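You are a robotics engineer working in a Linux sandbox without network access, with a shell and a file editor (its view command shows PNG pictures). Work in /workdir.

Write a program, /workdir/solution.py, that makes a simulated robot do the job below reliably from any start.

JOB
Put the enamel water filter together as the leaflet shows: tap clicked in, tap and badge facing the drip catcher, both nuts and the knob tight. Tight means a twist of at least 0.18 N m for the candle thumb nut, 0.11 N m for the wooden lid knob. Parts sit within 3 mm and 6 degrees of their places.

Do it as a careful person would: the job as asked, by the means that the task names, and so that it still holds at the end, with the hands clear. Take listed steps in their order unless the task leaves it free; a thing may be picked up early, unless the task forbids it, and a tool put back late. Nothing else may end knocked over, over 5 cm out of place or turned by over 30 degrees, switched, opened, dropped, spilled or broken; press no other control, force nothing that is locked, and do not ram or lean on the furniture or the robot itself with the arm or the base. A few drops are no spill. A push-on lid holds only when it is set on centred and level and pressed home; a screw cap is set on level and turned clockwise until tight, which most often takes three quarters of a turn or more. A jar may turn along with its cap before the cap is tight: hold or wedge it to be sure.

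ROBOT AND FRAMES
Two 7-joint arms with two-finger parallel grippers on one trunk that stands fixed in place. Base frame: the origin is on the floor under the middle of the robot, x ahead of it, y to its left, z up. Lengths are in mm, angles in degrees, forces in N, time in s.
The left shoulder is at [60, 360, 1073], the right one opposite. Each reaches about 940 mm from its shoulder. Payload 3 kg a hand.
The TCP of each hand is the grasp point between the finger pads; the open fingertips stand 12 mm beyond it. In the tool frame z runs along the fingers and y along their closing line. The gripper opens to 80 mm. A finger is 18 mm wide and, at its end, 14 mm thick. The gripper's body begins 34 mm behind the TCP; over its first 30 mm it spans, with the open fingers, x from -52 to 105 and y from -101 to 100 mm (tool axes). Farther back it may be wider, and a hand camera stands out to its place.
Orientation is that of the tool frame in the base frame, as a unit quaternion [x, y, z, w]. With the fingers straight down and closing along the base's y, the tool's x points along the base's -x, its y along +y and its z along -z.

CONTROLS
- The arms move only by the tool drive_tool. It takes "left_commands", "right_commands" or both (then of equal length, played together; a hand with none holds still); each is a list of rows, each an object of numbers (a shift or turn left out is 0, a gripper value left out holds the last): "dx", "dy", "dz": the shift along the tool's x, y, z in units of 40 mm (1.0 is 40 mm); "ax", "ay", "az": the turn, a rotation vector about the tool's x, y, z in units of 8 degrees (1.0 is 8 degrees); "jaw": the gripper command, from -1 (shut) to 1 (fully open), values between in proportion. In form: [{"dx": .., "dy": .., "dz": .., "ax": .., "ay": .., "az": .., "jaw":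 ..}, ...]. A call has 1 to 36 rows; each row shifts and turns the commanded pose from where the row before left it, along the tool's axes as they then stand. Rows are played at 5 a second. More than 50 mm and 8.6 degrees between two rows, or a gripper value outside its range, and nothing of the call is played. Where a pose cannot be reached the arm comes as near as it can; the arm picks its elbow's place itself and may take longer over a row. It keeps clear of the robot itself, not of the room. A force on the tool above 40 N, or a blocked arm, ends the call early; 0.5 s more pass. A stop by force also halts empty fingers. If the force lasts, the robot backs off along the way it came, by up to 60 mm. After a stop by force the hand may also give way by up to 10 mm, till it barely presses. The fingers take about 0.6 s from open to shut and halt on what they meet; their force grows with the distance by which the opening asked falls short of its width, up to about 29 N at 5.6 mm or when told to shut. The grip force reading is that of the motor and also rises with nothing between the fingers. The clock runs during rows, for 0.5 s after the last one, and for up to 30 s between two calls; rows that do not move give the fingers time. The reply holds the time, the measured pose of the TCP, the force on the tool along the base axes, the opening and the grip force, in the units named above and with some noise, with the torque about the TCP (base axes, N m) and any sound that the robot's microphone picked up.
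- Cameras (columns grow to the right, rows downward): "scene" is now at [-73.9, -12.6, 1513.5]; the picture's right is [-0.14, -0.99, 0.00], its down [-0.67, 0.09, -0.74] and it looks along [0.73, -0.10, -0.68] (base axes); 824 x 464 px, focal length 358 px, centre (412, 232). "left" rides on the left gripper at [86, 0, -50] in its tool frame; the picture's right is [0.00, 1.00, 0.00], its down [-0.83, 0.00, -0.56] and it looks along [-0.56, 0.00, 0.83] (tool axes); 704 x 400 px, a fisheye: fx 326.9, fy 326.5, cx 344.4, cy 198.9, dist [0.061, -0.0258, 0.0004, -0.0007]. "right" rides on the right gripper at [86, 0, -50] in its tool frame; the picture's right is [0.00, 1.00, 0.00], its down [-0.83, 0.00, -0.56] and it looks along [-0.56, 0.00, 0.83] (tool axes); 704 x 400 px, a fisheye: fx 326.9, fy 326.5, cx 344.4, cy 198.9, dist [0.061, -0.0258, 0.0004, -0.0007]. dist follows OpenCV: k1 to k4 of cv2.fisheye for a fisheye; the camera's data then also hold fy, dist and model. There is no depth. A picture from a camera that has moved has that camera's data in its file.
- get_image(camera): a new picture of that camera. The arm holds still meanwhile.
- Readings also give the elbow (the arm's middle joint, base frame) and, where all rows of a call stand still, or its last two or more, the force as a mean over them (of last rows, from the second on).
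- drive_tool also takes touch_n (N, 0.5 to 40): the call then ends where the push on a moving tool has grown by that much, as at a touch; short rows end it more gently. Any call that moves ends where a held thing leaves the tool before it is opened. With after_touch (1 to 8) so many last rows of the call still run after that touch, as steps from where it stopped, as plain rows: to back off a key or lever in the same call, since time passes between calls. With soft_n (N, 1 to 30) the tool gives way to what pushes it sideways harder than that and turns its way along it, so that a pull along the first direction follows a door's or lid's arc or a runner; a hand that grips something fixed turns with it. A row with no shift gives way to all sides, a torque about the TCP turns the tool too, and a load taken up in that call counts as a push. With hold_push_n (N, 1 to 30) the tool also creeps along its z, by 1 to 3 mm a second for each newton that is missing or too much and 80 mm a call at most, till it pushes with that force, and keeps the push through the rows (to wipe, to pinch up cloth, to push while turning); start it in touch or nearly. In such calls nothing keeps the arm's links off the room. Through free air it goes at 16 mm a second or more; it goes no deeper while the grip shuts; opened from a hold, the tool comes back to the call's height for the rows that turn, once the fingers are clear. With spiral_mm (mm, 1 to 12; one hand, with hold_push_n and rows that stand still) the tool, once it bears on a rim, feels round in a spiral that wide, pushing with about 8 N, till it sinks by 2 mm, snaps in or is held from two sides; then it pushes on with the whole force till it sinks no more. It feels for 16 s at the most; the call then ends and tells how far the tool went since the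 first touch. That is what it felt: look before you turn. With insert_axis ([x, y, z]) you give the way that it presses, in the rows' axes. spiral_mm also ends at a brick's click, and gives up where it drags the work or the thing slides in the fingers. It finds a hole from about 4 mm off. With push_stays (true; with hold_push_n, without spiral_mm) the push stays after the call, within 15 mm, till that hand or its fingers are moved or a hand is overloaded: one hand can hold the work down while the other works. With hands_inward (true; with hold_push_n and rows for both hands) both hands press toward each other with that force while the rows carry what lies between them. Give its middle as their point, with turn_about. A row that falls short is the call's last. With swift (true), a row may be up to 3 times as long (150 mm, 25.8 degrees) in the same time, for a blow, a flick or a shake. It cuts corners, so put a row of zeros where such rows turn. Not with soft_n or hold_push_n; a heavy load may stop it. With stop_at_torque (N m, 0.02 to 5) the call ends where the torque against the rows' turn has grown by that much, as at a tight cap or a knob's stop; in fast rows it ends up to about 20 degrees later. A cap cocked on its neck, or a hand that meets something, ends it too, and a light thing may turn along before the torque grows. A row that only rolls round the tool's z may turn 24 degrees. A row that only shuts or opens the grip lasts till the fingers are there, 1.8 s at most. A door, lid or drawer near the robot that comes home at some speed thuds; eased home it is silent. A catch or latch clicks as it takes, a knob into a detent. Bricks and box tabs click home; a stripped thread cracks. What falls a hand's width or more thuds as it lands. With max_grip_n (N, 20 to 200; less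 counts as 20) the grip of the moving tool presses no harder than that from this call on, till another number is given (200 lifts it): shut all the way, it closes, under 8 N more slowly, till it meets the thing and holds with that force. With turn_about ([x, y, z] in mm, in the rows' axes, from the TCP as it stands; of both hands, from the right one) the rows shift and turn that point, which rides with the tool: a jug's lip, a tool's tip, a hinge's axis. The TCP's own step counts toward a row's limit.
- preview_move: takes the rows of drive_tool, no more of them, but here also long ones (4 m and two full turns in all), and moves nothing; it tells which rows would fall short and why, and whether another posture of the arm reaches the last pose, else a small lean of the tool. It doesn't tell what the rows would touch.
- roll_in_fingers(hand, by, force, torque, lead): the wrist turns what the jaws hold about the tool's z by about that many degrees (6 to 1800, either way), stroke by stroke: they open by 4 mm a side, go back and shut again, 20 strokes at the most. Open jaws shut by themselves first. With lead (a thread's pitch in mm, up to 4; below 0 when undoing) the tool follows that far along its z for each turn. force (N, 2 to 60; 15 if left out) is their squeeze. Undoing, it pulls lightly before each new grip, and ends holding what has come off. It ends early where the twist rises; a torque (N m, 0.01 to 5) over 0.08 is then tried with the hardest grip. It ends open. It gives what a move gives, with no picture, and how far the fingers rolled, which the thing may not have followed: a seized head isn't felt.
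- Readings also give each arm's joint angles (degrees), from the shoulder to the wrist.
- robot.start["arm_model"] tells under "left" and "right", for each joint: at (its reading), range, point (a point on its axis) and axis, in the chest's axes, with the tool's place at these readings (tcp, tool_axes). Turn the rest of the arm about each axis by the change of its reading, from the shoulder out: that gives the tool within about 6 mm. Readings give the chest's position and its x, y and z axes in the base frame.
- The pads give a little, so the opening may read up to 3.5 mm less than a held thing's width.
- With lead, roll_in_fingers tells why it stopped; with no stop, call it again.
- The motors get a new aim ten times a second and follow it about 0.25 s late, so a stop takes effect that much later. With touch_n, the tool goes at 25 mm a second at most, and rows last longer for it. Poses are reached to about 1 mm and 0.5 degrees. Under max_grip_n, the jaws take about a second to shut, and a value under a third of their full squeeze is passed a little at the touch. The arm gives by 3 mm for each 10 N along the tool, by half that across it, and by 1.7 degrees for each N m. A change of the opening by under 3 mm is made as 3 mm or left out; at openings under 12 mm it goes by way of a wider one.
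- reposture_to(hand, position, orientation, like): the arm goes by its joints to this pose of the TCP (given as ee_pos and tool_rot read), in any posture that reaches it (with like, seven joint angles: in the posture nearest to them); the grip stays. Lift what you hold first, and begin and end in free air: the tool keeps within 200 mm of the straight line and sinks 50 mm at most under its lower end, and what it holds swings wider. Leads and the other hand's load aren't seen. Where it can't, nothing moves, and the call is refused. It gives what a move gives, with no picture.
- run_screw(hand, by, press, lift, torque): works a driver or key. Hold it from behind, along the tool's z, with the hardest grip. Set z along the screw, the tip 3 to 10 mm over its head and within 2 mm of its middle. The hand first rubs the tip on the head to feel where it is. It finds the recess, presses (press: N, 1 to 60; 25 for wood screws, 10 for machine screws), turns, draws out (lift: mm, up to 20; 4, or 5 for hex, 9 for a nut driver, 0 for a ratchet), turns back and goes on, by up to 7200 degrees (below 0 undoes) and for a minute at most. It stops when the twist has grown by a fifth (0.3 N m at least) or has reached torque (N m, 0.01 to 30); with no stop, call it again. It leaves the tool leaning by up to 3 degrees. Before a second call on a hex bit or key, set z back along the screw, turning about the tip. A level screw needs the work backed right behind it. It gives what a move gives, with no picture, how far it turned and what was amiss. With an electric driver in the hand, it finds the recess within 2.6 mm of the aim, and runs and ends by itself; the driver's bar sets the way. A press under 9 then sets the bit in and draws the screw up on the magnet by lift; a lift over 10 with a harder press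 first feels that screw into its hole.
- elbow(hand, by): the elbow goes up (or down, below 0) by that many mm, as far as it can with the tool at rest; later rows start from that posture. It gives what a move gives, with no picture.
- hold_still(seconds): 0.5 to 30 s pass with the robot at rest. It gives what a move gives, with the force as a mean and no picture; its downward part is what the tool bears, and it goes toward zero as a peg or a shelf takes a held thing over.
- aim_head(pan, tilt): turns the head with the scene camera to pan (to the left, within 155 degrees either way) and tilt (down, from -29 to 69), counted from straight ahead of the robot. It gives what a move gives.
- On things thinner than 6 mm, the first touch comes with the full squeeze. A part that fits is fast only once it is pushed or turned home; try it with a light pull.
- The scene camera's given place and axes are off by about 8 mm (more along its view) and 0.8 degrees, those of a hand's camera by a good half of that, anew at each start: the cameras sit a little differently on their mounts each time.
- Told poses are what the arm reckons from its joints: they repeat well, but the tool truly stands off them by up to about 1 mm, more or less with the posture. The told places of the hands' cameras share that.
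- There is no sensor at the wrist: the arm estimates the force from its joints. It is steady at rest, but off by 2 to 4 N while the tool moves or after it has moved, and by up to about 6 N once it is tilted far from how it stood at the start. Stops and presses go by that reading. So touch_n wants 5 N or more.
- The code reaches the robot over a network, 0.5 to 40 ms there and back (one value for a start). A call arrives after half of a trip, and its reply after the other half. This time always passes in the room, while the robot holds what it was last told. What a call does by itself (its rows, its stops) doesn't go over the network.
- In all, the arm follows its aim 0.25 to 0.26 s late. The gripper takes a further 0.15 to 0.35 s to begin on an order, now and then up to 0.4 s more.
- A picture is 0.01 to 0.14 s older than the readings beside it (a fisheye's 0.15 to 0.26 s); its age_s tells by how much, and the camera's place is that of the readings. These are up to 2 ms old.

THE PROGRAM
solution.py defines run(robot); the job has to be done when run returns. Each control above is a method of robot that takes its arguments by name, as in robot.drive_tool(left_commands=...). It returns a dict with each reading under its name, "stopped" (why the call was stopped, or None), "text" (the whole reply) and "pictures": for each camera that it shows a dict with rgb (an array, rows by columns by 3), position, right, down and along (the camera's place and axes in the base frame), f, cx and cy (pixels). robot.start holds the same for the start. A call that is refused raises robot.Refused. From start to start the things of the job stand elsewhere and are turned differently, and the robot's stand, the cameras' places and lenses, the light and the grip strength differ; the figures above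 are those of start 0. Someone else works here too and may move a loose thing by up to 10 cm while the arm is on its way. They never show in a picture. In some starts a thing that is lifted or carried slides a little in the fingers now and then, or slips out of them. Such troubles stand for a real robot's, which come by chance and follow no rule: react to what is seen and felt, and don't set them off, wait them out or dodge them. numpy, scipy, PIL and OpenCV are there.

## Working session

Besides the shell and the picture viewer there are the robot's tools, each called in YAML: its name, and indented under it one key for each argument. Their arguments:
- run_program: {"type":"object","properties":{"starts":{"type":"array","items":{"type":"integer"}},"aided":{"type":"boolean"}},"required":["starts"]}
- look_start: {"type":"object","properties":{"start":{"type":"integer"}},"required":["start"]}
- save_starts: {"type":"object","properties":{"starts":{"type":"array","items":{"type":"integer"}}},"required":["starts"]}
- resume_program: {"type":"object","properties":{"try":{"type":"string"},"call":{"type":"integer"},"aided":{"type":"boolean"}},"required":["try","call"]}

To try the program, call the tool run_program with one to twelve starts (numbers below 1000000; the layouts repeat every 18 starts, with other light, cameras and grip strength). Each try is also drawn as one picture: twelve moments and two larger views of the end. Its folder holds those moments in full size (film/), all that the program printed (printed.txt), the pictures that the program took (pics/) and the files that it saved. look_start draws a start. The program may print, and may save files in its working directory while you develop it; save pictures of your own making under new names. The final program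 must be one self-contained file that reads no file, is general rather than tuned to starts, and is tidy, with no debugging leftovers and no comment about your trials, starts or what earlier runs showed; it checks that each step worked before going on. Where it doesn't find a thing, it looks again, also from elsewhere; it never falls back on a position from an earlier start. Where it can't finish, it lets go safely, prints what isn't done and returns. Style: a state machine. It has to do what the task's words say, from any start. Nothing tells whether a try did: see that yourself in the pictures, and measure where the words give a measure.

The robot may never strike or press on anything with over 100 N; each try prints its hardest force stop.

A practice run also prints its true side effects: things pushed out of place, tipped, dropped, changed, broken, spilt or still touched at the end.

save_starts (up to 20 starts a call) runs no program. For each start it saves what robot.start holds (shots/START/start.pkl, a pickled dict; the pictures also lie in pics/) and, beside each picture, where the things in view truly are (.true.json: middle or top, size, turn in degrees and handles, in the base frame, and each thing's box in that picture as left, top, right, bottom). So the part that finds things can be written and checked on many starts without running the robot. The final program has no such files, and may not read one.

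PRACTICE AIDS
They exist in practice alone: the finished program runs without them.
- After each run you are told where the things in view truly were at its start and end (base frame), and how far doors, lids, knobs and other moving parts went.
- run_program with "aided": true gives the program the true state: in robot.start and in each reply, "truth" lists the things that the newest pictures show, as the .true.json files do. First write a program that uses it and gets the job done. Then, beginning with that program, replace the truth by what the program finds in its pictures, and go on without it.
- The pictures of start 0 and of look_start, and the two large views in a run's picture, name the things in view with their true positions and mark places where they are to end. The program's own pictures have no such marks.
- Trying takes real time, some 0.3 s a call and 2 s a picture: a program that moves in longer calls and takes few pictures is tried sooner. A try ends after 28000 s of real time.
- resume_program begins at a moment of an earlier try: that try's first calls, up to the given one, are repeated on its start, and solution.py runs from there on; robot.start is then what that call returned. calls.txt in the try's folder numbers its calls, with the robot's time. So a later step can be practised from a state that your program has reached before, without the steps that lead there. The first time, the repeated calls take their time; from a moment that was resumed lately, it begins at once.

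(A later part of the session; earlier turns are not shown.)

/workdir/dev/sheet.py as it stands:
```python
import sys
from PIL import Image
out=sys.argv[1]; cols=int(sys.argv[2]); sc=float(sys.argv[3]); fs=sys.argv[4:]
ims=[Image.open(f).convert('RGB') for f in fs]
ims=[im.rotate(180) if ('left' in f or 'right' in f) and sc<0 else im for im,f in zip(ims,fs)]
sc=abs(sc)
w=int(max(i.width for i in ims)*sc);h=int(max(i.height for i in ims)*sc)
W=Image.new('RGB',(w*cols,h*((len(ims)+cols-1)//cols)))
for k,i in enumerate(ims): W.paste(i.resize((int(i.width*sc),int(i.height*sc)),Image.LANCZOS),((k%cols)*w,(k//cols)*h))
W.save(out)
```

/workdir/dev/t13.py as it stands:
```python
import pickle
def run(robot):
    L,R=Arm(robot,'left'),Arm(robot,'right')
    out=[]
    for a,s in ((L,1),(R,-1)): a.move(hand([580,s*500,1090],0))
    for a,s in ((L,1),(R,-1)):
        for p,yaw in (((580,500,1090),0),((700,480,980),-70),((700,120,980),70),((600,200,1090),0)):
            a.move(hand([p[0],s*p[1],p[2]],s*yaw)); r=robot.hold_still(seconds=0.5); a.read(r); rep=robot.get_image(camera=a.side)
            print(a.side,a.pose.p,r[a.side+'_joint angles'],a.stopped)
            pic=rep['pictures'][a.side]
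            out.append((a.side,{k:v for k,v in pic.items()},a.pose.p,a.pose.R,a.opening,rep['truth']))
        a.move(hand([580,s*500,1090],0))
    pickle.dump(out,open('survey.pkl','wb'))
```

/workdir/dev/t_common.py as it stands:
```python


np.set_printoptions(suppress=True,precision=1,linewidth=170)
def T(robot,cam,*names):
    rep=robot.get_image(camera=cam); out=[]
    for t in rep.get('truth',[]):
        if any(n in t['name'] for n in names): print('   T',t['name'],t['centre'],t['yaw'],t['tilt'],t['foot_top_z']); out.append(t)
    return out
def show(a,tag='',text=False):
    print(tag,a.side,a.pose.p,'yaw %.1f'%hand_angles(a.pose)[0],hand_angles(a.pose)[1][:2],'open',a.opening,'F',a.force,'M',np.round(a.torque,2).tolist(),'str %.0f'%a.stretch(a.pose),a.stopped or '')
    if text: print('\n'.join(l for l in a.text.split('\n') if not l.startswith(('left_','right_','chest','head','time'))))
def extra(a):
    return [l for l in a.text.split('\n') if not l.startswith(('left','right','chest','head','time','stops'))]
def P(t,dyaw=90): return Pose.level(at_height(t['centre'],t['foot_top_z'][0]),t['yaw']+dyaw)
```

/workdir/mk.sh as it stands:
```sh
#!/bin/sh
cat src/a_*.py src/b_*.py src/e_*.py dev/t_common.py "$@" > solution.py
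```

View /workdir/pics/o.png

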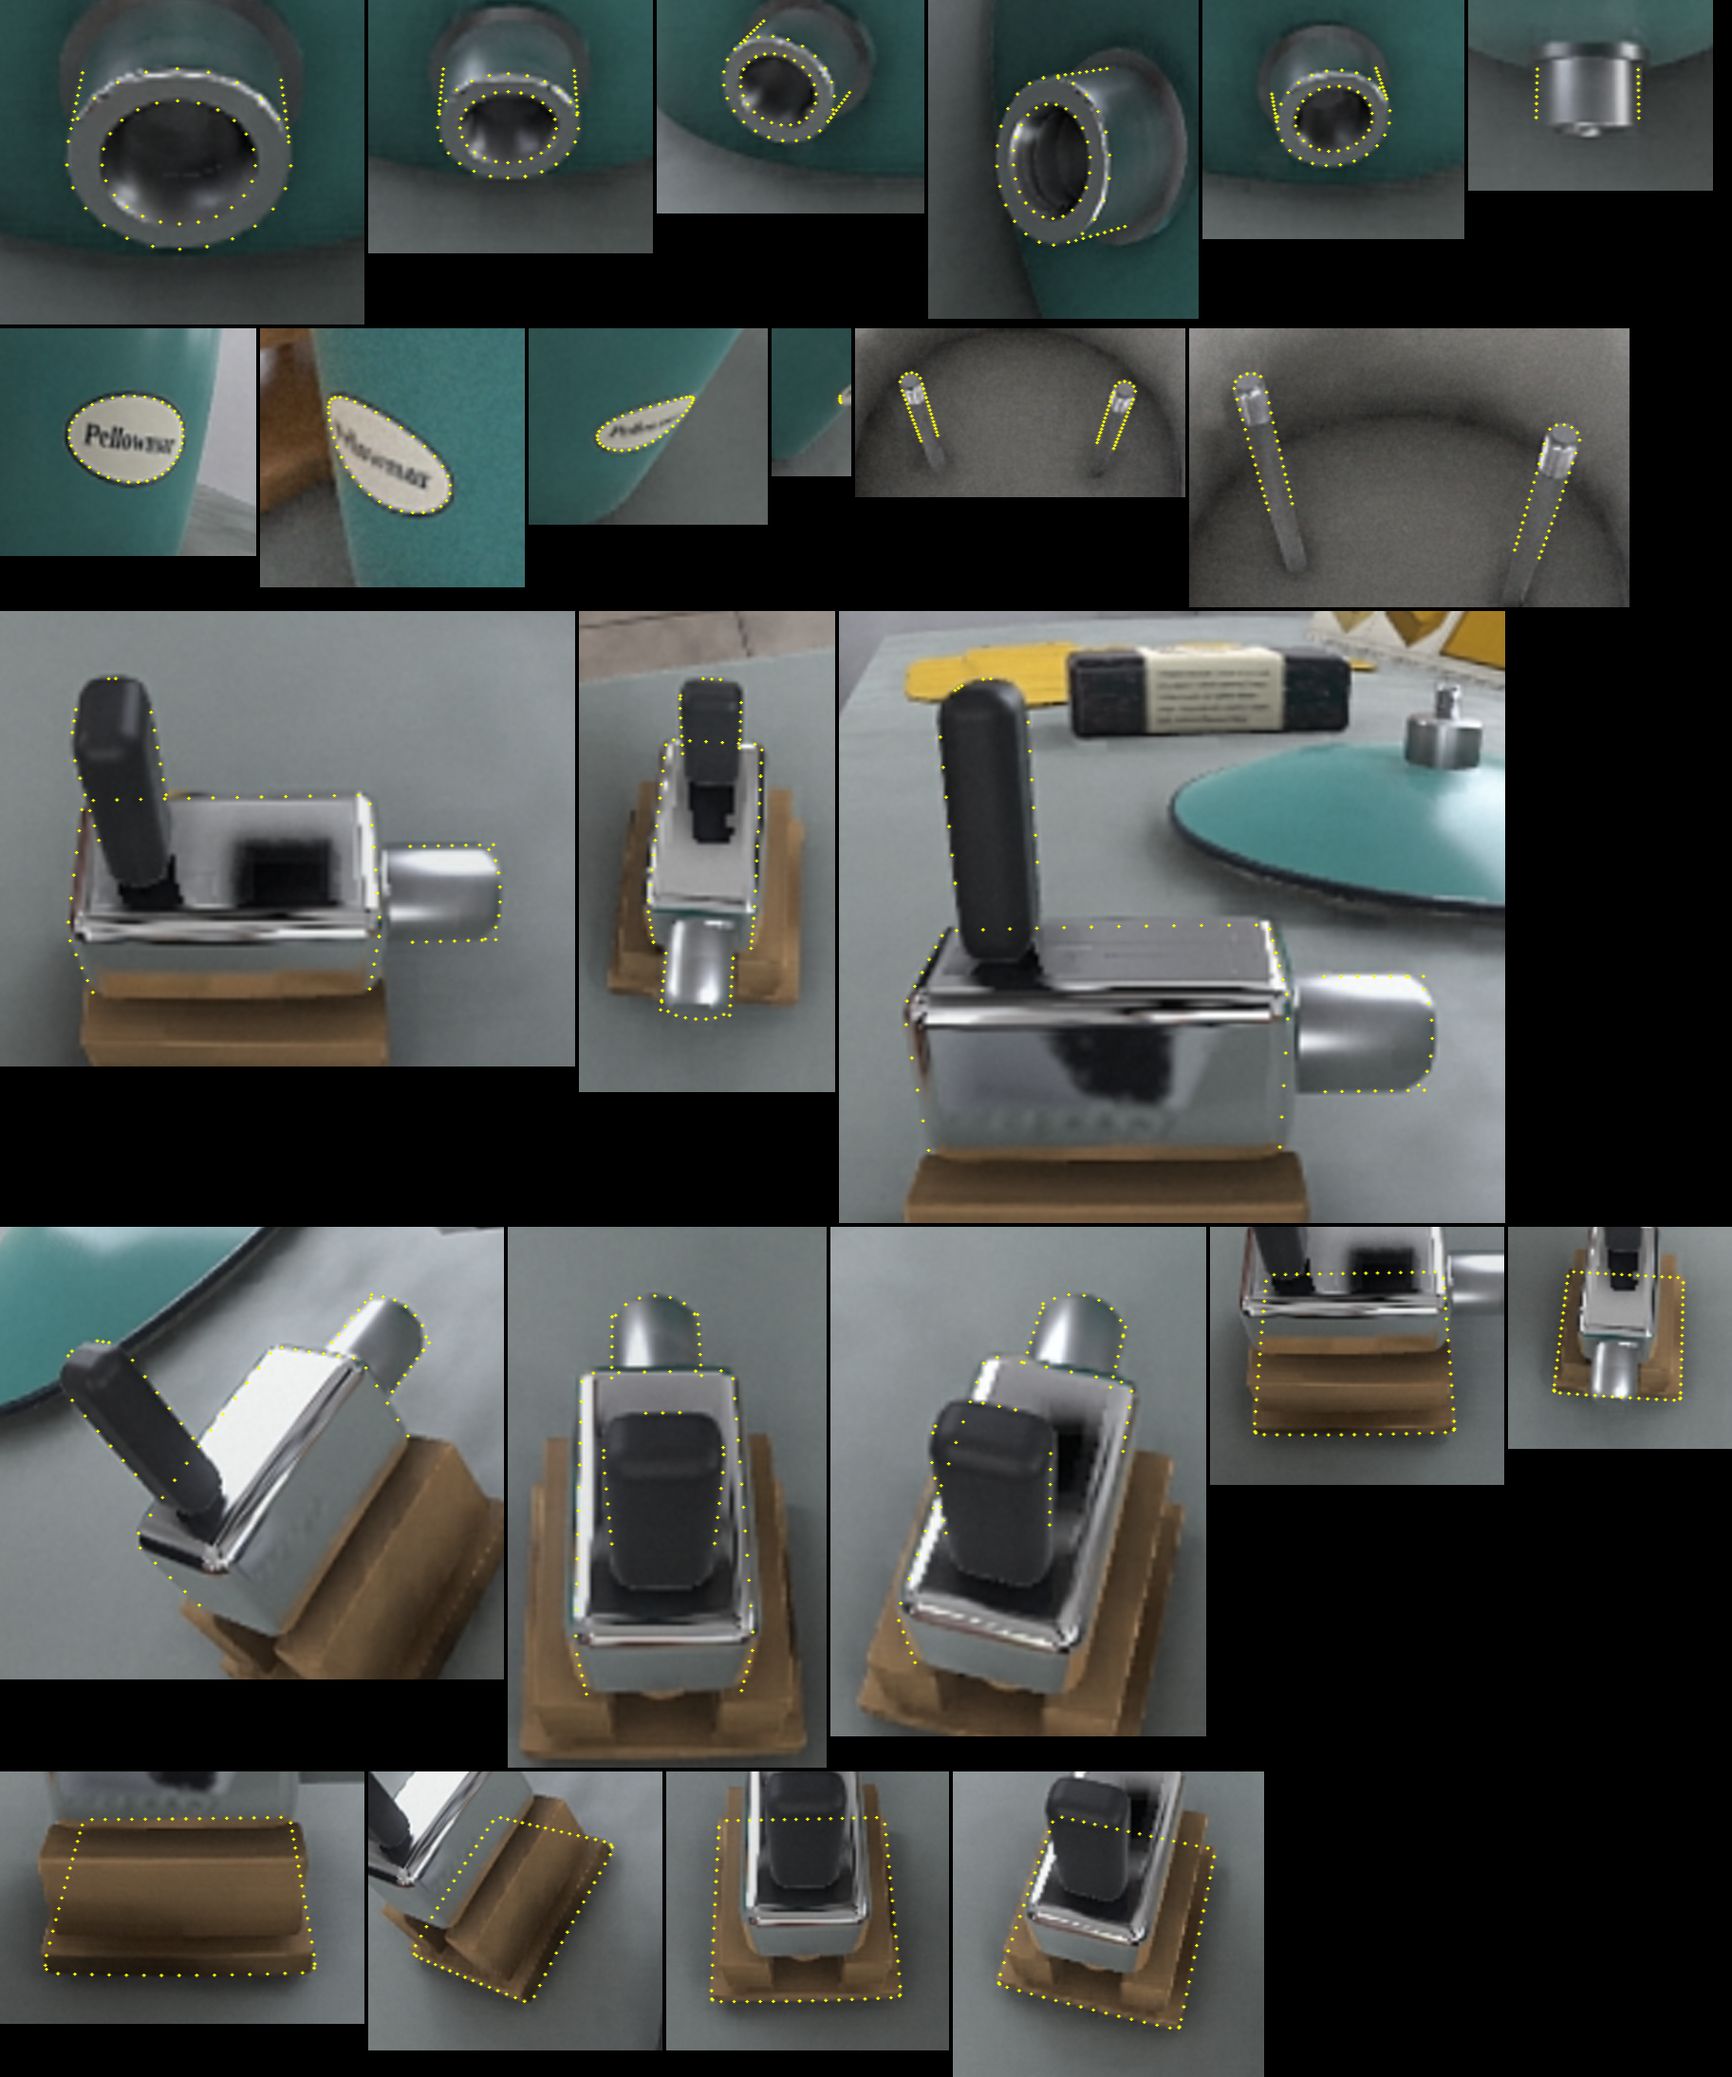

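```bash
cd /workdir; sed -i '/print(a.side/d' dev/t13.py; ./mk.sh dev/t13.py; cd runs/030_start15; rm /workdir/pics/o.png; python3 ../../dev/sheet.py /workdir/pics/o.png 4 -0.7 $(ls pics/*.png | grep -v 000_)
```

```text
(no output)
```

View /workdir/pics/o.png

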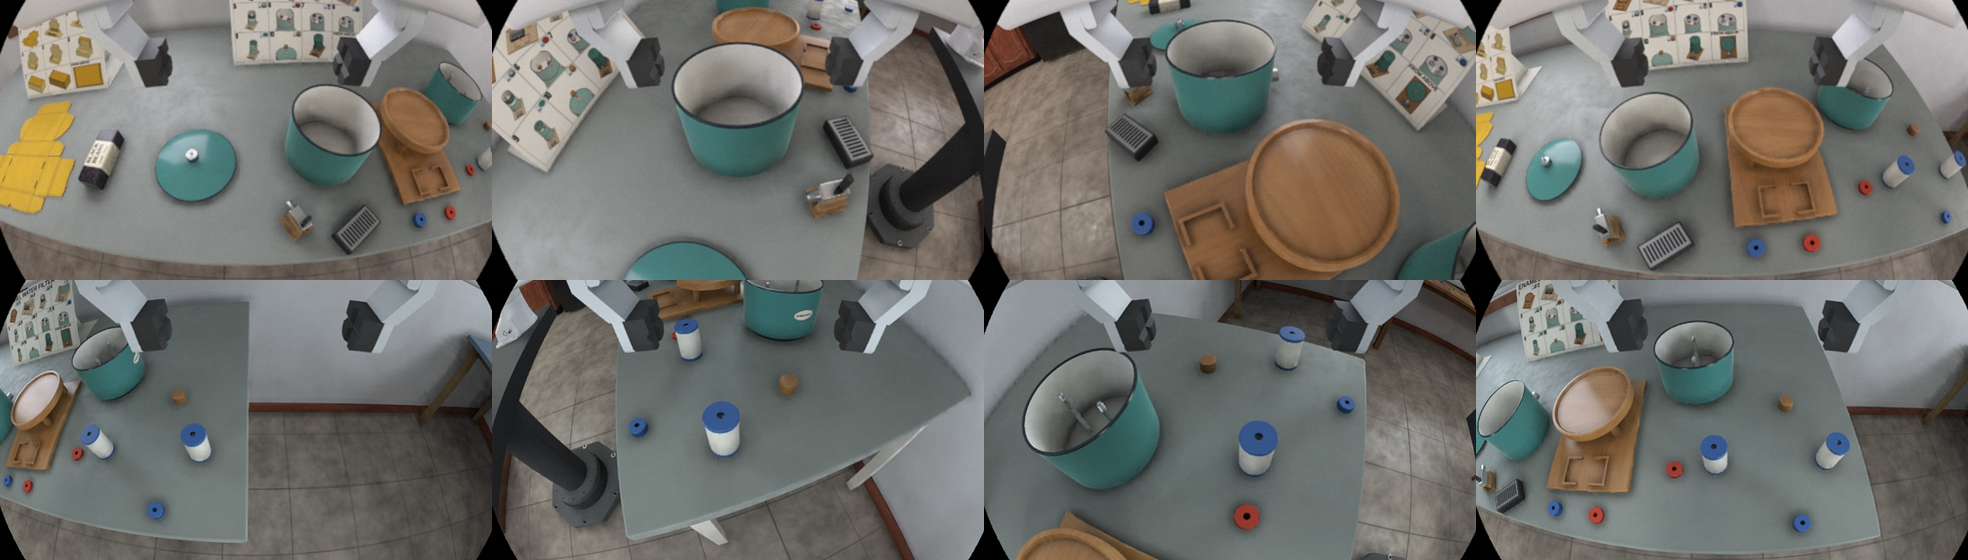

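run_program:
  starts: [0,2,6,10,16,17]
  aided: true

```text
start 0: the program ran to its end; ended at 38 s after 28 calls; force stops 0; side effects: none; picture: runs/031_start0/film.png
truly, at the start (base frame, mm): oak filter stand middle [812.0, -127.0, 767.0], turned -88.0 degrees; drip catcher middle [629.0, 91.0, 741.0], turned -79.0 degrees; enamel tank middle [853.0, 143.0, 790.0], turned -139.0 degrees; enamel top chamber middle [807.0, -337.0, 790.0], turned -89.0 degrees; candle seal middle [595.0, -37.0, 735.0], turned -99.0 degrees; filter candle middle [656.0, -389.0, 766.0], turned -82.0 degrees; candle seal middle [804.0, -525.0, 735.0], turned 121.0 degrees; filter candle middle [887.0, -560.0, 766.0], turned -118.0 degrees; enamel lid middle [816.0, 416.0, 755.0], turned 157.0 degrees; push-in tap middle [686.0, 185.0, 772.0], turned -109.0 degrees; candle thumb nut middle [608.0, -241.0, 737.0], turned -161.0 degrees; candle thumb nut middle [741.0, -558.0, 737.0], turned -172.0 degrees; wooden lid knob middle [673.0, -605.0, 741.0], turned -35.0 degrees; tap rest middle [679.0, 188.0, 742.0], turned -109.0 degrees
truly, at the end (base frame, mm): oak filter stand middle [812.0, -127.0, 767.0], turned -88.0 degrees; drip catcher middle [629.0, 91.0, 741.0], turned -79.0 degrees; enamel tank middle [853.0, 143.0, 790.0], turned -139.0 degrees; enamel top chamber middle [807.0, -337.0, 790.0], turned -89.0 degrees; candle seal middle [595.0, -37.0, 735.0], turned -99.0 degrees; filter candle middle [656.0, -389.0, 766.0], turned -82.0 degrees; candle seal middle [804.0, -525.0, 735.0], turned 121.0 degrees; filter candle middle [887.0, -560.0, 766.0], turned -118.0 degrees; enamel lid middle [816.0, 416.0, 755.0], turned 157.0 degrees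; push-in tap middle [686.0, 185.0, 772.0], turned -109.0 degrees; candle thumb nut middle [608.0, -241.0, 737.0], turned -161.0 degrees; candle thumb nut middle [741.0, -558.0, 737.0], turned -172.0 degrees; wooden lid knob middle [673.0, -605.0, 741.0], turned -35.0 degrees; bean packet middle [728.0, 640.0, 750.0], turned -6.0 degrees
truly, parts that move: yellow mailer right inner wall turns from 90 (shut) to 0 (open) degrees: 0 at the start, 0 to 0 on the way, 0 at the end

start 2: the program ran to its end; ended at 37 s after 28 calls; force stops 0; side effects: none; picture: runs/031_start2/film.png
truly, at the start (base frame, mm): oak filter stand middle [791.0, 102.0, 767.0], turned -86.0 degrees; drip catcher middle [563.0, 249.0, 741.0], turned -82.0 degrees; enamel tank middle [886.0, 333.0, 790.0], turned -86.0 degrees; enamel top chamber middle [929.0, -167.0, 790.0], turned -32.0 degrees; candle seal middle [552.0, -81.0, 735.0], turned -156.0 degrees; filter candle middle [931.0, -332.0, 766.0], turned -50.0 degrees; candle seal middle [632.0, -358.0, 735.0], turned -169.0 degrees; filter candle middle [575.0, -230.0, 766.0], turned -107.0 degrees; enamel lid middle [827.0, 582.0, 755.0], turned 94.0 degrees; push-in tap middle [721.0, 326.0, 772.0], turned -127.0 degrees; candle thumb nut middle [591.0, 131.0, 737.0], turned 1.0 degrees; candle thumb nut middle [718.0, -118.0, 737.0], turned 2.0 degrees; wooden lid knob middle [774.0, -216.0, 741.0], turned -166.0 degrees; tap rest middle [714.0, 331.0, 742.0], turned -127.0 degrees
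truly, at the end (base frame, mm): oak filter stand middle [791.0, 102.0, 767.0], turned -86.0 degrees; drip catcher middle [563.0, 249.0, 741.0], turned -82.0 degrees; enamel tank middle [886.0, 333.0, 790.0], turned -86.0 degrees; enamel top chamber middle [929.0, -167.0, 790.0], turned -32.0 degrees; candle seal middle [552.0, -81.0, 735.0], turned -156.0 degrees; filter candle middle [931.0, -332.0, 766.0], turned -50.0 degrees; candle seal middle [632.0, -358.0, 735.0], turned -169.0 degrees; filter candle middle [575.0, -230.0, 766.0], turned -107.0 degrees; enamel lid middle [827.0, 582.0, 755.0], turned 94.0 degrees; push-in tap middle [721.0, 326.0, 772.0], turned -127.0 degrees; candle thumb nut middle [591.0, 131.0, 737.0], turned 1.0 degrees; candle thumb nut middle [718.0, -118.0, 737.0], turned 2.0 degrees; wooden lid knob middle [774.0, -216.0, 741.0], turned -166.0 degrees; tap rest middle [714.0, 331.0, 742.0], turned -127.0 degrees

start 6: the program ran to its end; ended at 38 s after 28 calls; force stops 0; side effects: none; picture: runs/031_start6/film.png
truly, at the start (base frame, mm): oak filter stand middle [740.0, -28.0, 767.0], turned -88.0 degrees; drip catcher middle [601.0, 232.0, 741.0], turned -86.0 degrees; enamel tank middle [865.0, 210.0, 790.0], turned -83.0 degrees; enamel top chamber middle [850.0, -284.0, 790.0], turned -152.0 degrees; candle seal middle [653.0, -296.0, 735.0], turned -96.0 degrees; filter candle middle [587.0, -467.0, 766.0], turned -152.0 degrees; candle seal middle [582.0, -176.0, 735.0], turned -58.0 degrees; filter candle middle [644.0, -238.0, 766.0], turned -172.0 degrees; enamel lid middle [728.0, 513.0, 755.0], turned 140.0 degrees; push-in tap middle [690.0, 333.0, 772.0], turned -59.0 degrees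; candle thumb nut middle [573.0, -238.0, 737.0], turned -45.0 degrees; candle thumb nut middle [693.0, -387.0, 737.0], turned -96.0 degrees; wooden lid knob middle [561.0, -66.0, 741.0], turned 89.0 degrees; tap rest middle [684.0, 329.0, 742.0], turned -59.0 degrees
truly, at the end (base frame, mm): oak filter stand middle [740.0, -28.0, 767.0], turned -88.0 degrees; drip catcher middle [601.0, 232.0, 741.0], turned -86.0 degrees; enamel tank middle [865.0, 210.0, 790.0], turned -83.0 degrees; enamel top chamber middle [850.0, -284.0, 790.0], turned -152.0 degrees; candle seal middle [653.0, -296.0, 735.0], turned -96.0 degrees; filter candle middle [587.0, -467.0, 766.0], turned -152.0 degrees; candle seal middle [582.0, -176.0, 735.0], turned -58.0 degrees; filter candle middle [644.0, -238.0, 766.0], turned -172.0 degrees; enamel lid middle [728.0, 513.0, 755.0], turned 140.0 degrees; push-in tap middle [690.0, 333.0, 772.0], turned -59.0 degrees; candle thumb nut middle [573.0, -238.0, 737.0], turned -45.0 degrees; candle thumb nut middle [693.0, -387.0, 737.0], turned -96.0 degrees; wooden lid knob middle [561.0, -66.0, 741.0], turned 89.0 degrees; tap rest middle [684.0, 329.0, 742.0], turned -59.0 degrees; bean packet middle [728.0, 740.0, 750.0], turned -6.0 degrees

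start 10: the program ran to its end; ended at 38 s after 28 calls; force stops 0; side effects: none; picture: runs/031_start10/film.png
truly, at the start (base frame, mm): oak filter stand middle [783.0, -73.0, 767.0], turned -91.0 degrees; drip catcher middle [611.0, 91.0, 741.0], turned -144.0 degrees; enamel tank middle [826.0, 149.0, 790.0], turned -101.0 degrees; enamel top chamber middle [879.0, -331.0, 790.0], turned 122.0 degrees; candle seal middle [589.0, -83.0, 735.0], turned 172.0 degrees; filter candle middle [668.0, -244.0, 766.0], turned -163.0 degrees; candle seal middle [579.0, -167.0, 735.0], turned -37.0 degrees; filter candle middle [679.0, -487.0, 766.0], turned -26.0 degrees; enamel lid middle [775.0, 420.0, 755.0], turned 11.0 degrees; push-in tap middle [593.0, 279.0, 772.0], turned -110.0 degrees; candle thumb nut middle [566.0, -454.0, 737.0], turned 146.0 degrees; candle thumb nut middle [898.0, -517.0, 737.0], turned 115.0 degrees; wooden lid knob middle [628.0, -323.0, 741.0], turned -63.0 degrees; tap rest middle [585.0, 281.0, 742.0], turned -110.0 degrees
truly, at the end (base frame, mm): oak filter stand middle [783.0, -73.0, 767.0], turned -91.0 degrees; drip catcher middle [611.0, 91.0, 741.0], turned -144.0 degrees; enamel tank middle [826.0, 149.0, 790.0], turned -101.0 degrees; enamel top chamber middle [879.0, -331.0, 790.0], turned 122.0 degrees; candle seal middle [589.0, -83.0, 735.0], turned 172.0 degrees; filter candle middle [668.0, -244.0, 766.0], turned -163.0 degrees; candle seal middle [579.0, -167.0, 735.0], turned -37.0 degrees; filter candle middle [679.0, -487.0, 766.0], turned -26.0 degrees; enamel lid middle [775.0, 420.0, 755.0], turned 11.0 degrees; push-in tap middle [593.0, 279.0, 772.0], turned -110.0 degrees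; candle thumb nut middle [566.0, -454.0, 737.0], turned 146.0 degrees; candle thumb nut middle [898.0, -517.0, 737.0], turned 115.0 degrees; wooden lid knob middle [628.0, -323.0, 741.0], turned -63.0 degrees; tap rest middle [585.0, 281.0, 742.0], turned -110.0 degrees; bean packet middle [728.0, 690.0, 750.0], turned -6.0 degrees
truly, parts that move: yellow mailer right inner wall turns from 90 (shut) to 0 (open) degrees: 0 at the start, 0 to 0 on the way, 0 at the end

start 16: the program ran to its end; ended at 38 s after 28 calls; force stops 0; side effects: none; picture: runs/031_start16/film.png
truly, at the start (base frame, mm): oak filter stand middle [825.0, -84.0, 767.0], turned -76.0 degrees; drip catcher middle [589.0, 19.0, 741.0], turned -20.0 degrees; enamel tank middle [806.0, 170.0, 790.0], turned -3.0 degrees; enamel top chamber middle [818.0, -327.0, 790.0], turned -95.0 degrees; candle seal middle [602.0, -203.0, 735.0], turned -101.0 degrees; filter candle middle [704.0, -554.0, 766.0], turned -76.0 degrees; candle seal middle [685.0, -328.0, 735.0], turned -78.0 degrees; filter candle middle [667.0, -388.0, 766.0], turned -93.0 degrees; enamel lid middle [746.0, 415.0, 755.0], turned 87.0 degrees; push-in tap middle [606.0, 199.0, 772.0], turned -126.0 degrees; candle thumb nut middle [769.0, -453.0, 737.0], turned 86.0 degrees; candle thumb nut middle [624.0, -104.0, 737.0], turned -171.0 degrees; wooden lid knob middle [614.0, -265.0, 741.0], turned -21.0 degrees; tap rest middle [600.0, 203.0, 742.0], turned -126.0 degrees
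truly, at the end (base frame, mm): oak filter stand middle [825.0, -84.0, 767.0], turned -76.0 degrees; drip catcher middle [589.0, 19.0, 741.0], turned -20.0 degrees; enamel tank middle [806.0, 170.0, 790.0], turned -3.0 degrees; enamel top chamber middle [818.0, -327.0, 790.0], turned -95.0 degrees; candle seal middle [602.0, -203.0, 735.0], turned -101.0 degrees; filter candle middle [704.0, -554.0, 766.0], turned -76.0 degrees; candle seal middle [685.0, -328.0, 735.0], turned -78.0 degrees; filter candle middle [667.0, -388.0, 766.0], turned -93.0 degrees; enamel lid middle [746.0, 415.0, 755.0], turned 87.0 degrees; push-in tap middle [606.0, 199.0, 772.0], turned -126.0 degrees; candle thumb nut middle [769.0, -453.0, 737.0], turned 86.0 degrees; candle thumb nut middle [624.0, -104.0, 737.0], turned -171.0 degrees; wooden lid knob middle [614.0, -265.0, 741.0], turned -21.0 degrees; bean packet middle [728.0, 640.0, 750.0], turned -6.0 degrees
truly, parts that move: yellow mailer right inner wall turns from 90 (shut) to 0 (open) degrees: 0 at the start, 0 to 0 on the way, 0 at the end

start 17: the program ran to its end; ended at 37 s after 28 calls; force stops 0; side effects: none; picture: runs/031_start17/film.png
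truly, at the start (base frame, mm): oak filter stand middle [839.0, 36.0, 767.0], turned -85.0 degrees; drip catcher middle [640.0, 255.0, 741.0], turned 32.0 degrees; enamel tank middle [820.0, 288.0, 790.0], turned 9.0 degrees; enamel top chamber middle [815.0, -234.0, 790.0], turned 153.0 degrees; candle seal middle [652.0, 38.0, 735.0], turned -100.0 degrees; filter candle middle [653.0, -340.0, 766.0], turned -138.0 degrees; candle seal middle [568.0, -435.0, 735.0], turned -178.0 degrees; filter candle middle [621.0, -238.0, 766.0], turned -54.0 degrees; enamel lid middle [717.0, 530.0, 755.0], turned -95.0 degrees; push-in tap middle [634.0, 371.0, 772.0], turned -91.0 degrees; candle thumb nut middle [580.0, -167.0, 737.0], turned -166.0 degrees; candle thumb nut middle [597.0, -78.0, 737.0], turned 124.0 degrees; wooden lid knob middle [559.0, -16.0, 741.0], turned -18.0 degrees; tap rest middle [626.0, 371.0, 742.0], turned -91.0 degrees
truly, at the end (base frame, mm): oak filter stand middle [839.0, 36.0, 767.0], turned -85.0 degrees; drip catcher middle [640.0, 255.0, 741.0], turned 32.0 degrees; enamel tank middle [820.0, 288.0, 790.0], turned 9.0 degrees; enamel top chamber middle [815.0, -234.0, 790.0], turned 153.0 degrees; candle seal middle [652.0, 38.0, 735.0], turned -100.0 degrees; filter candle middle [653.0, -340.0, 766.0], turned -138.0 degrees; candle seal middle [568.0, -435.0, 735.0], turned -178.0 degrees; filter candle middle [621.0, -238.0, 766.0], turned -54.0 degrees; enamel lid middle [717.0, 530.0, 755.0], turned -95.0 degrees; push-in tap middle [634.0, 371.0, 772.0], turned -91.0 degrees; candle thumb nut middle [580.0, -167.0, 737.0], turned -166.0 degrees; candle thumb nut middle [597.0, -78.0, 737.0], turned 124.0 degrees; wooden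 lid knob middle [559.0, -16.0, 741.0], turned -18.0 degrees; tap rest middle [626.0, 371.0, 742.0], turned -91.0 degrees
```

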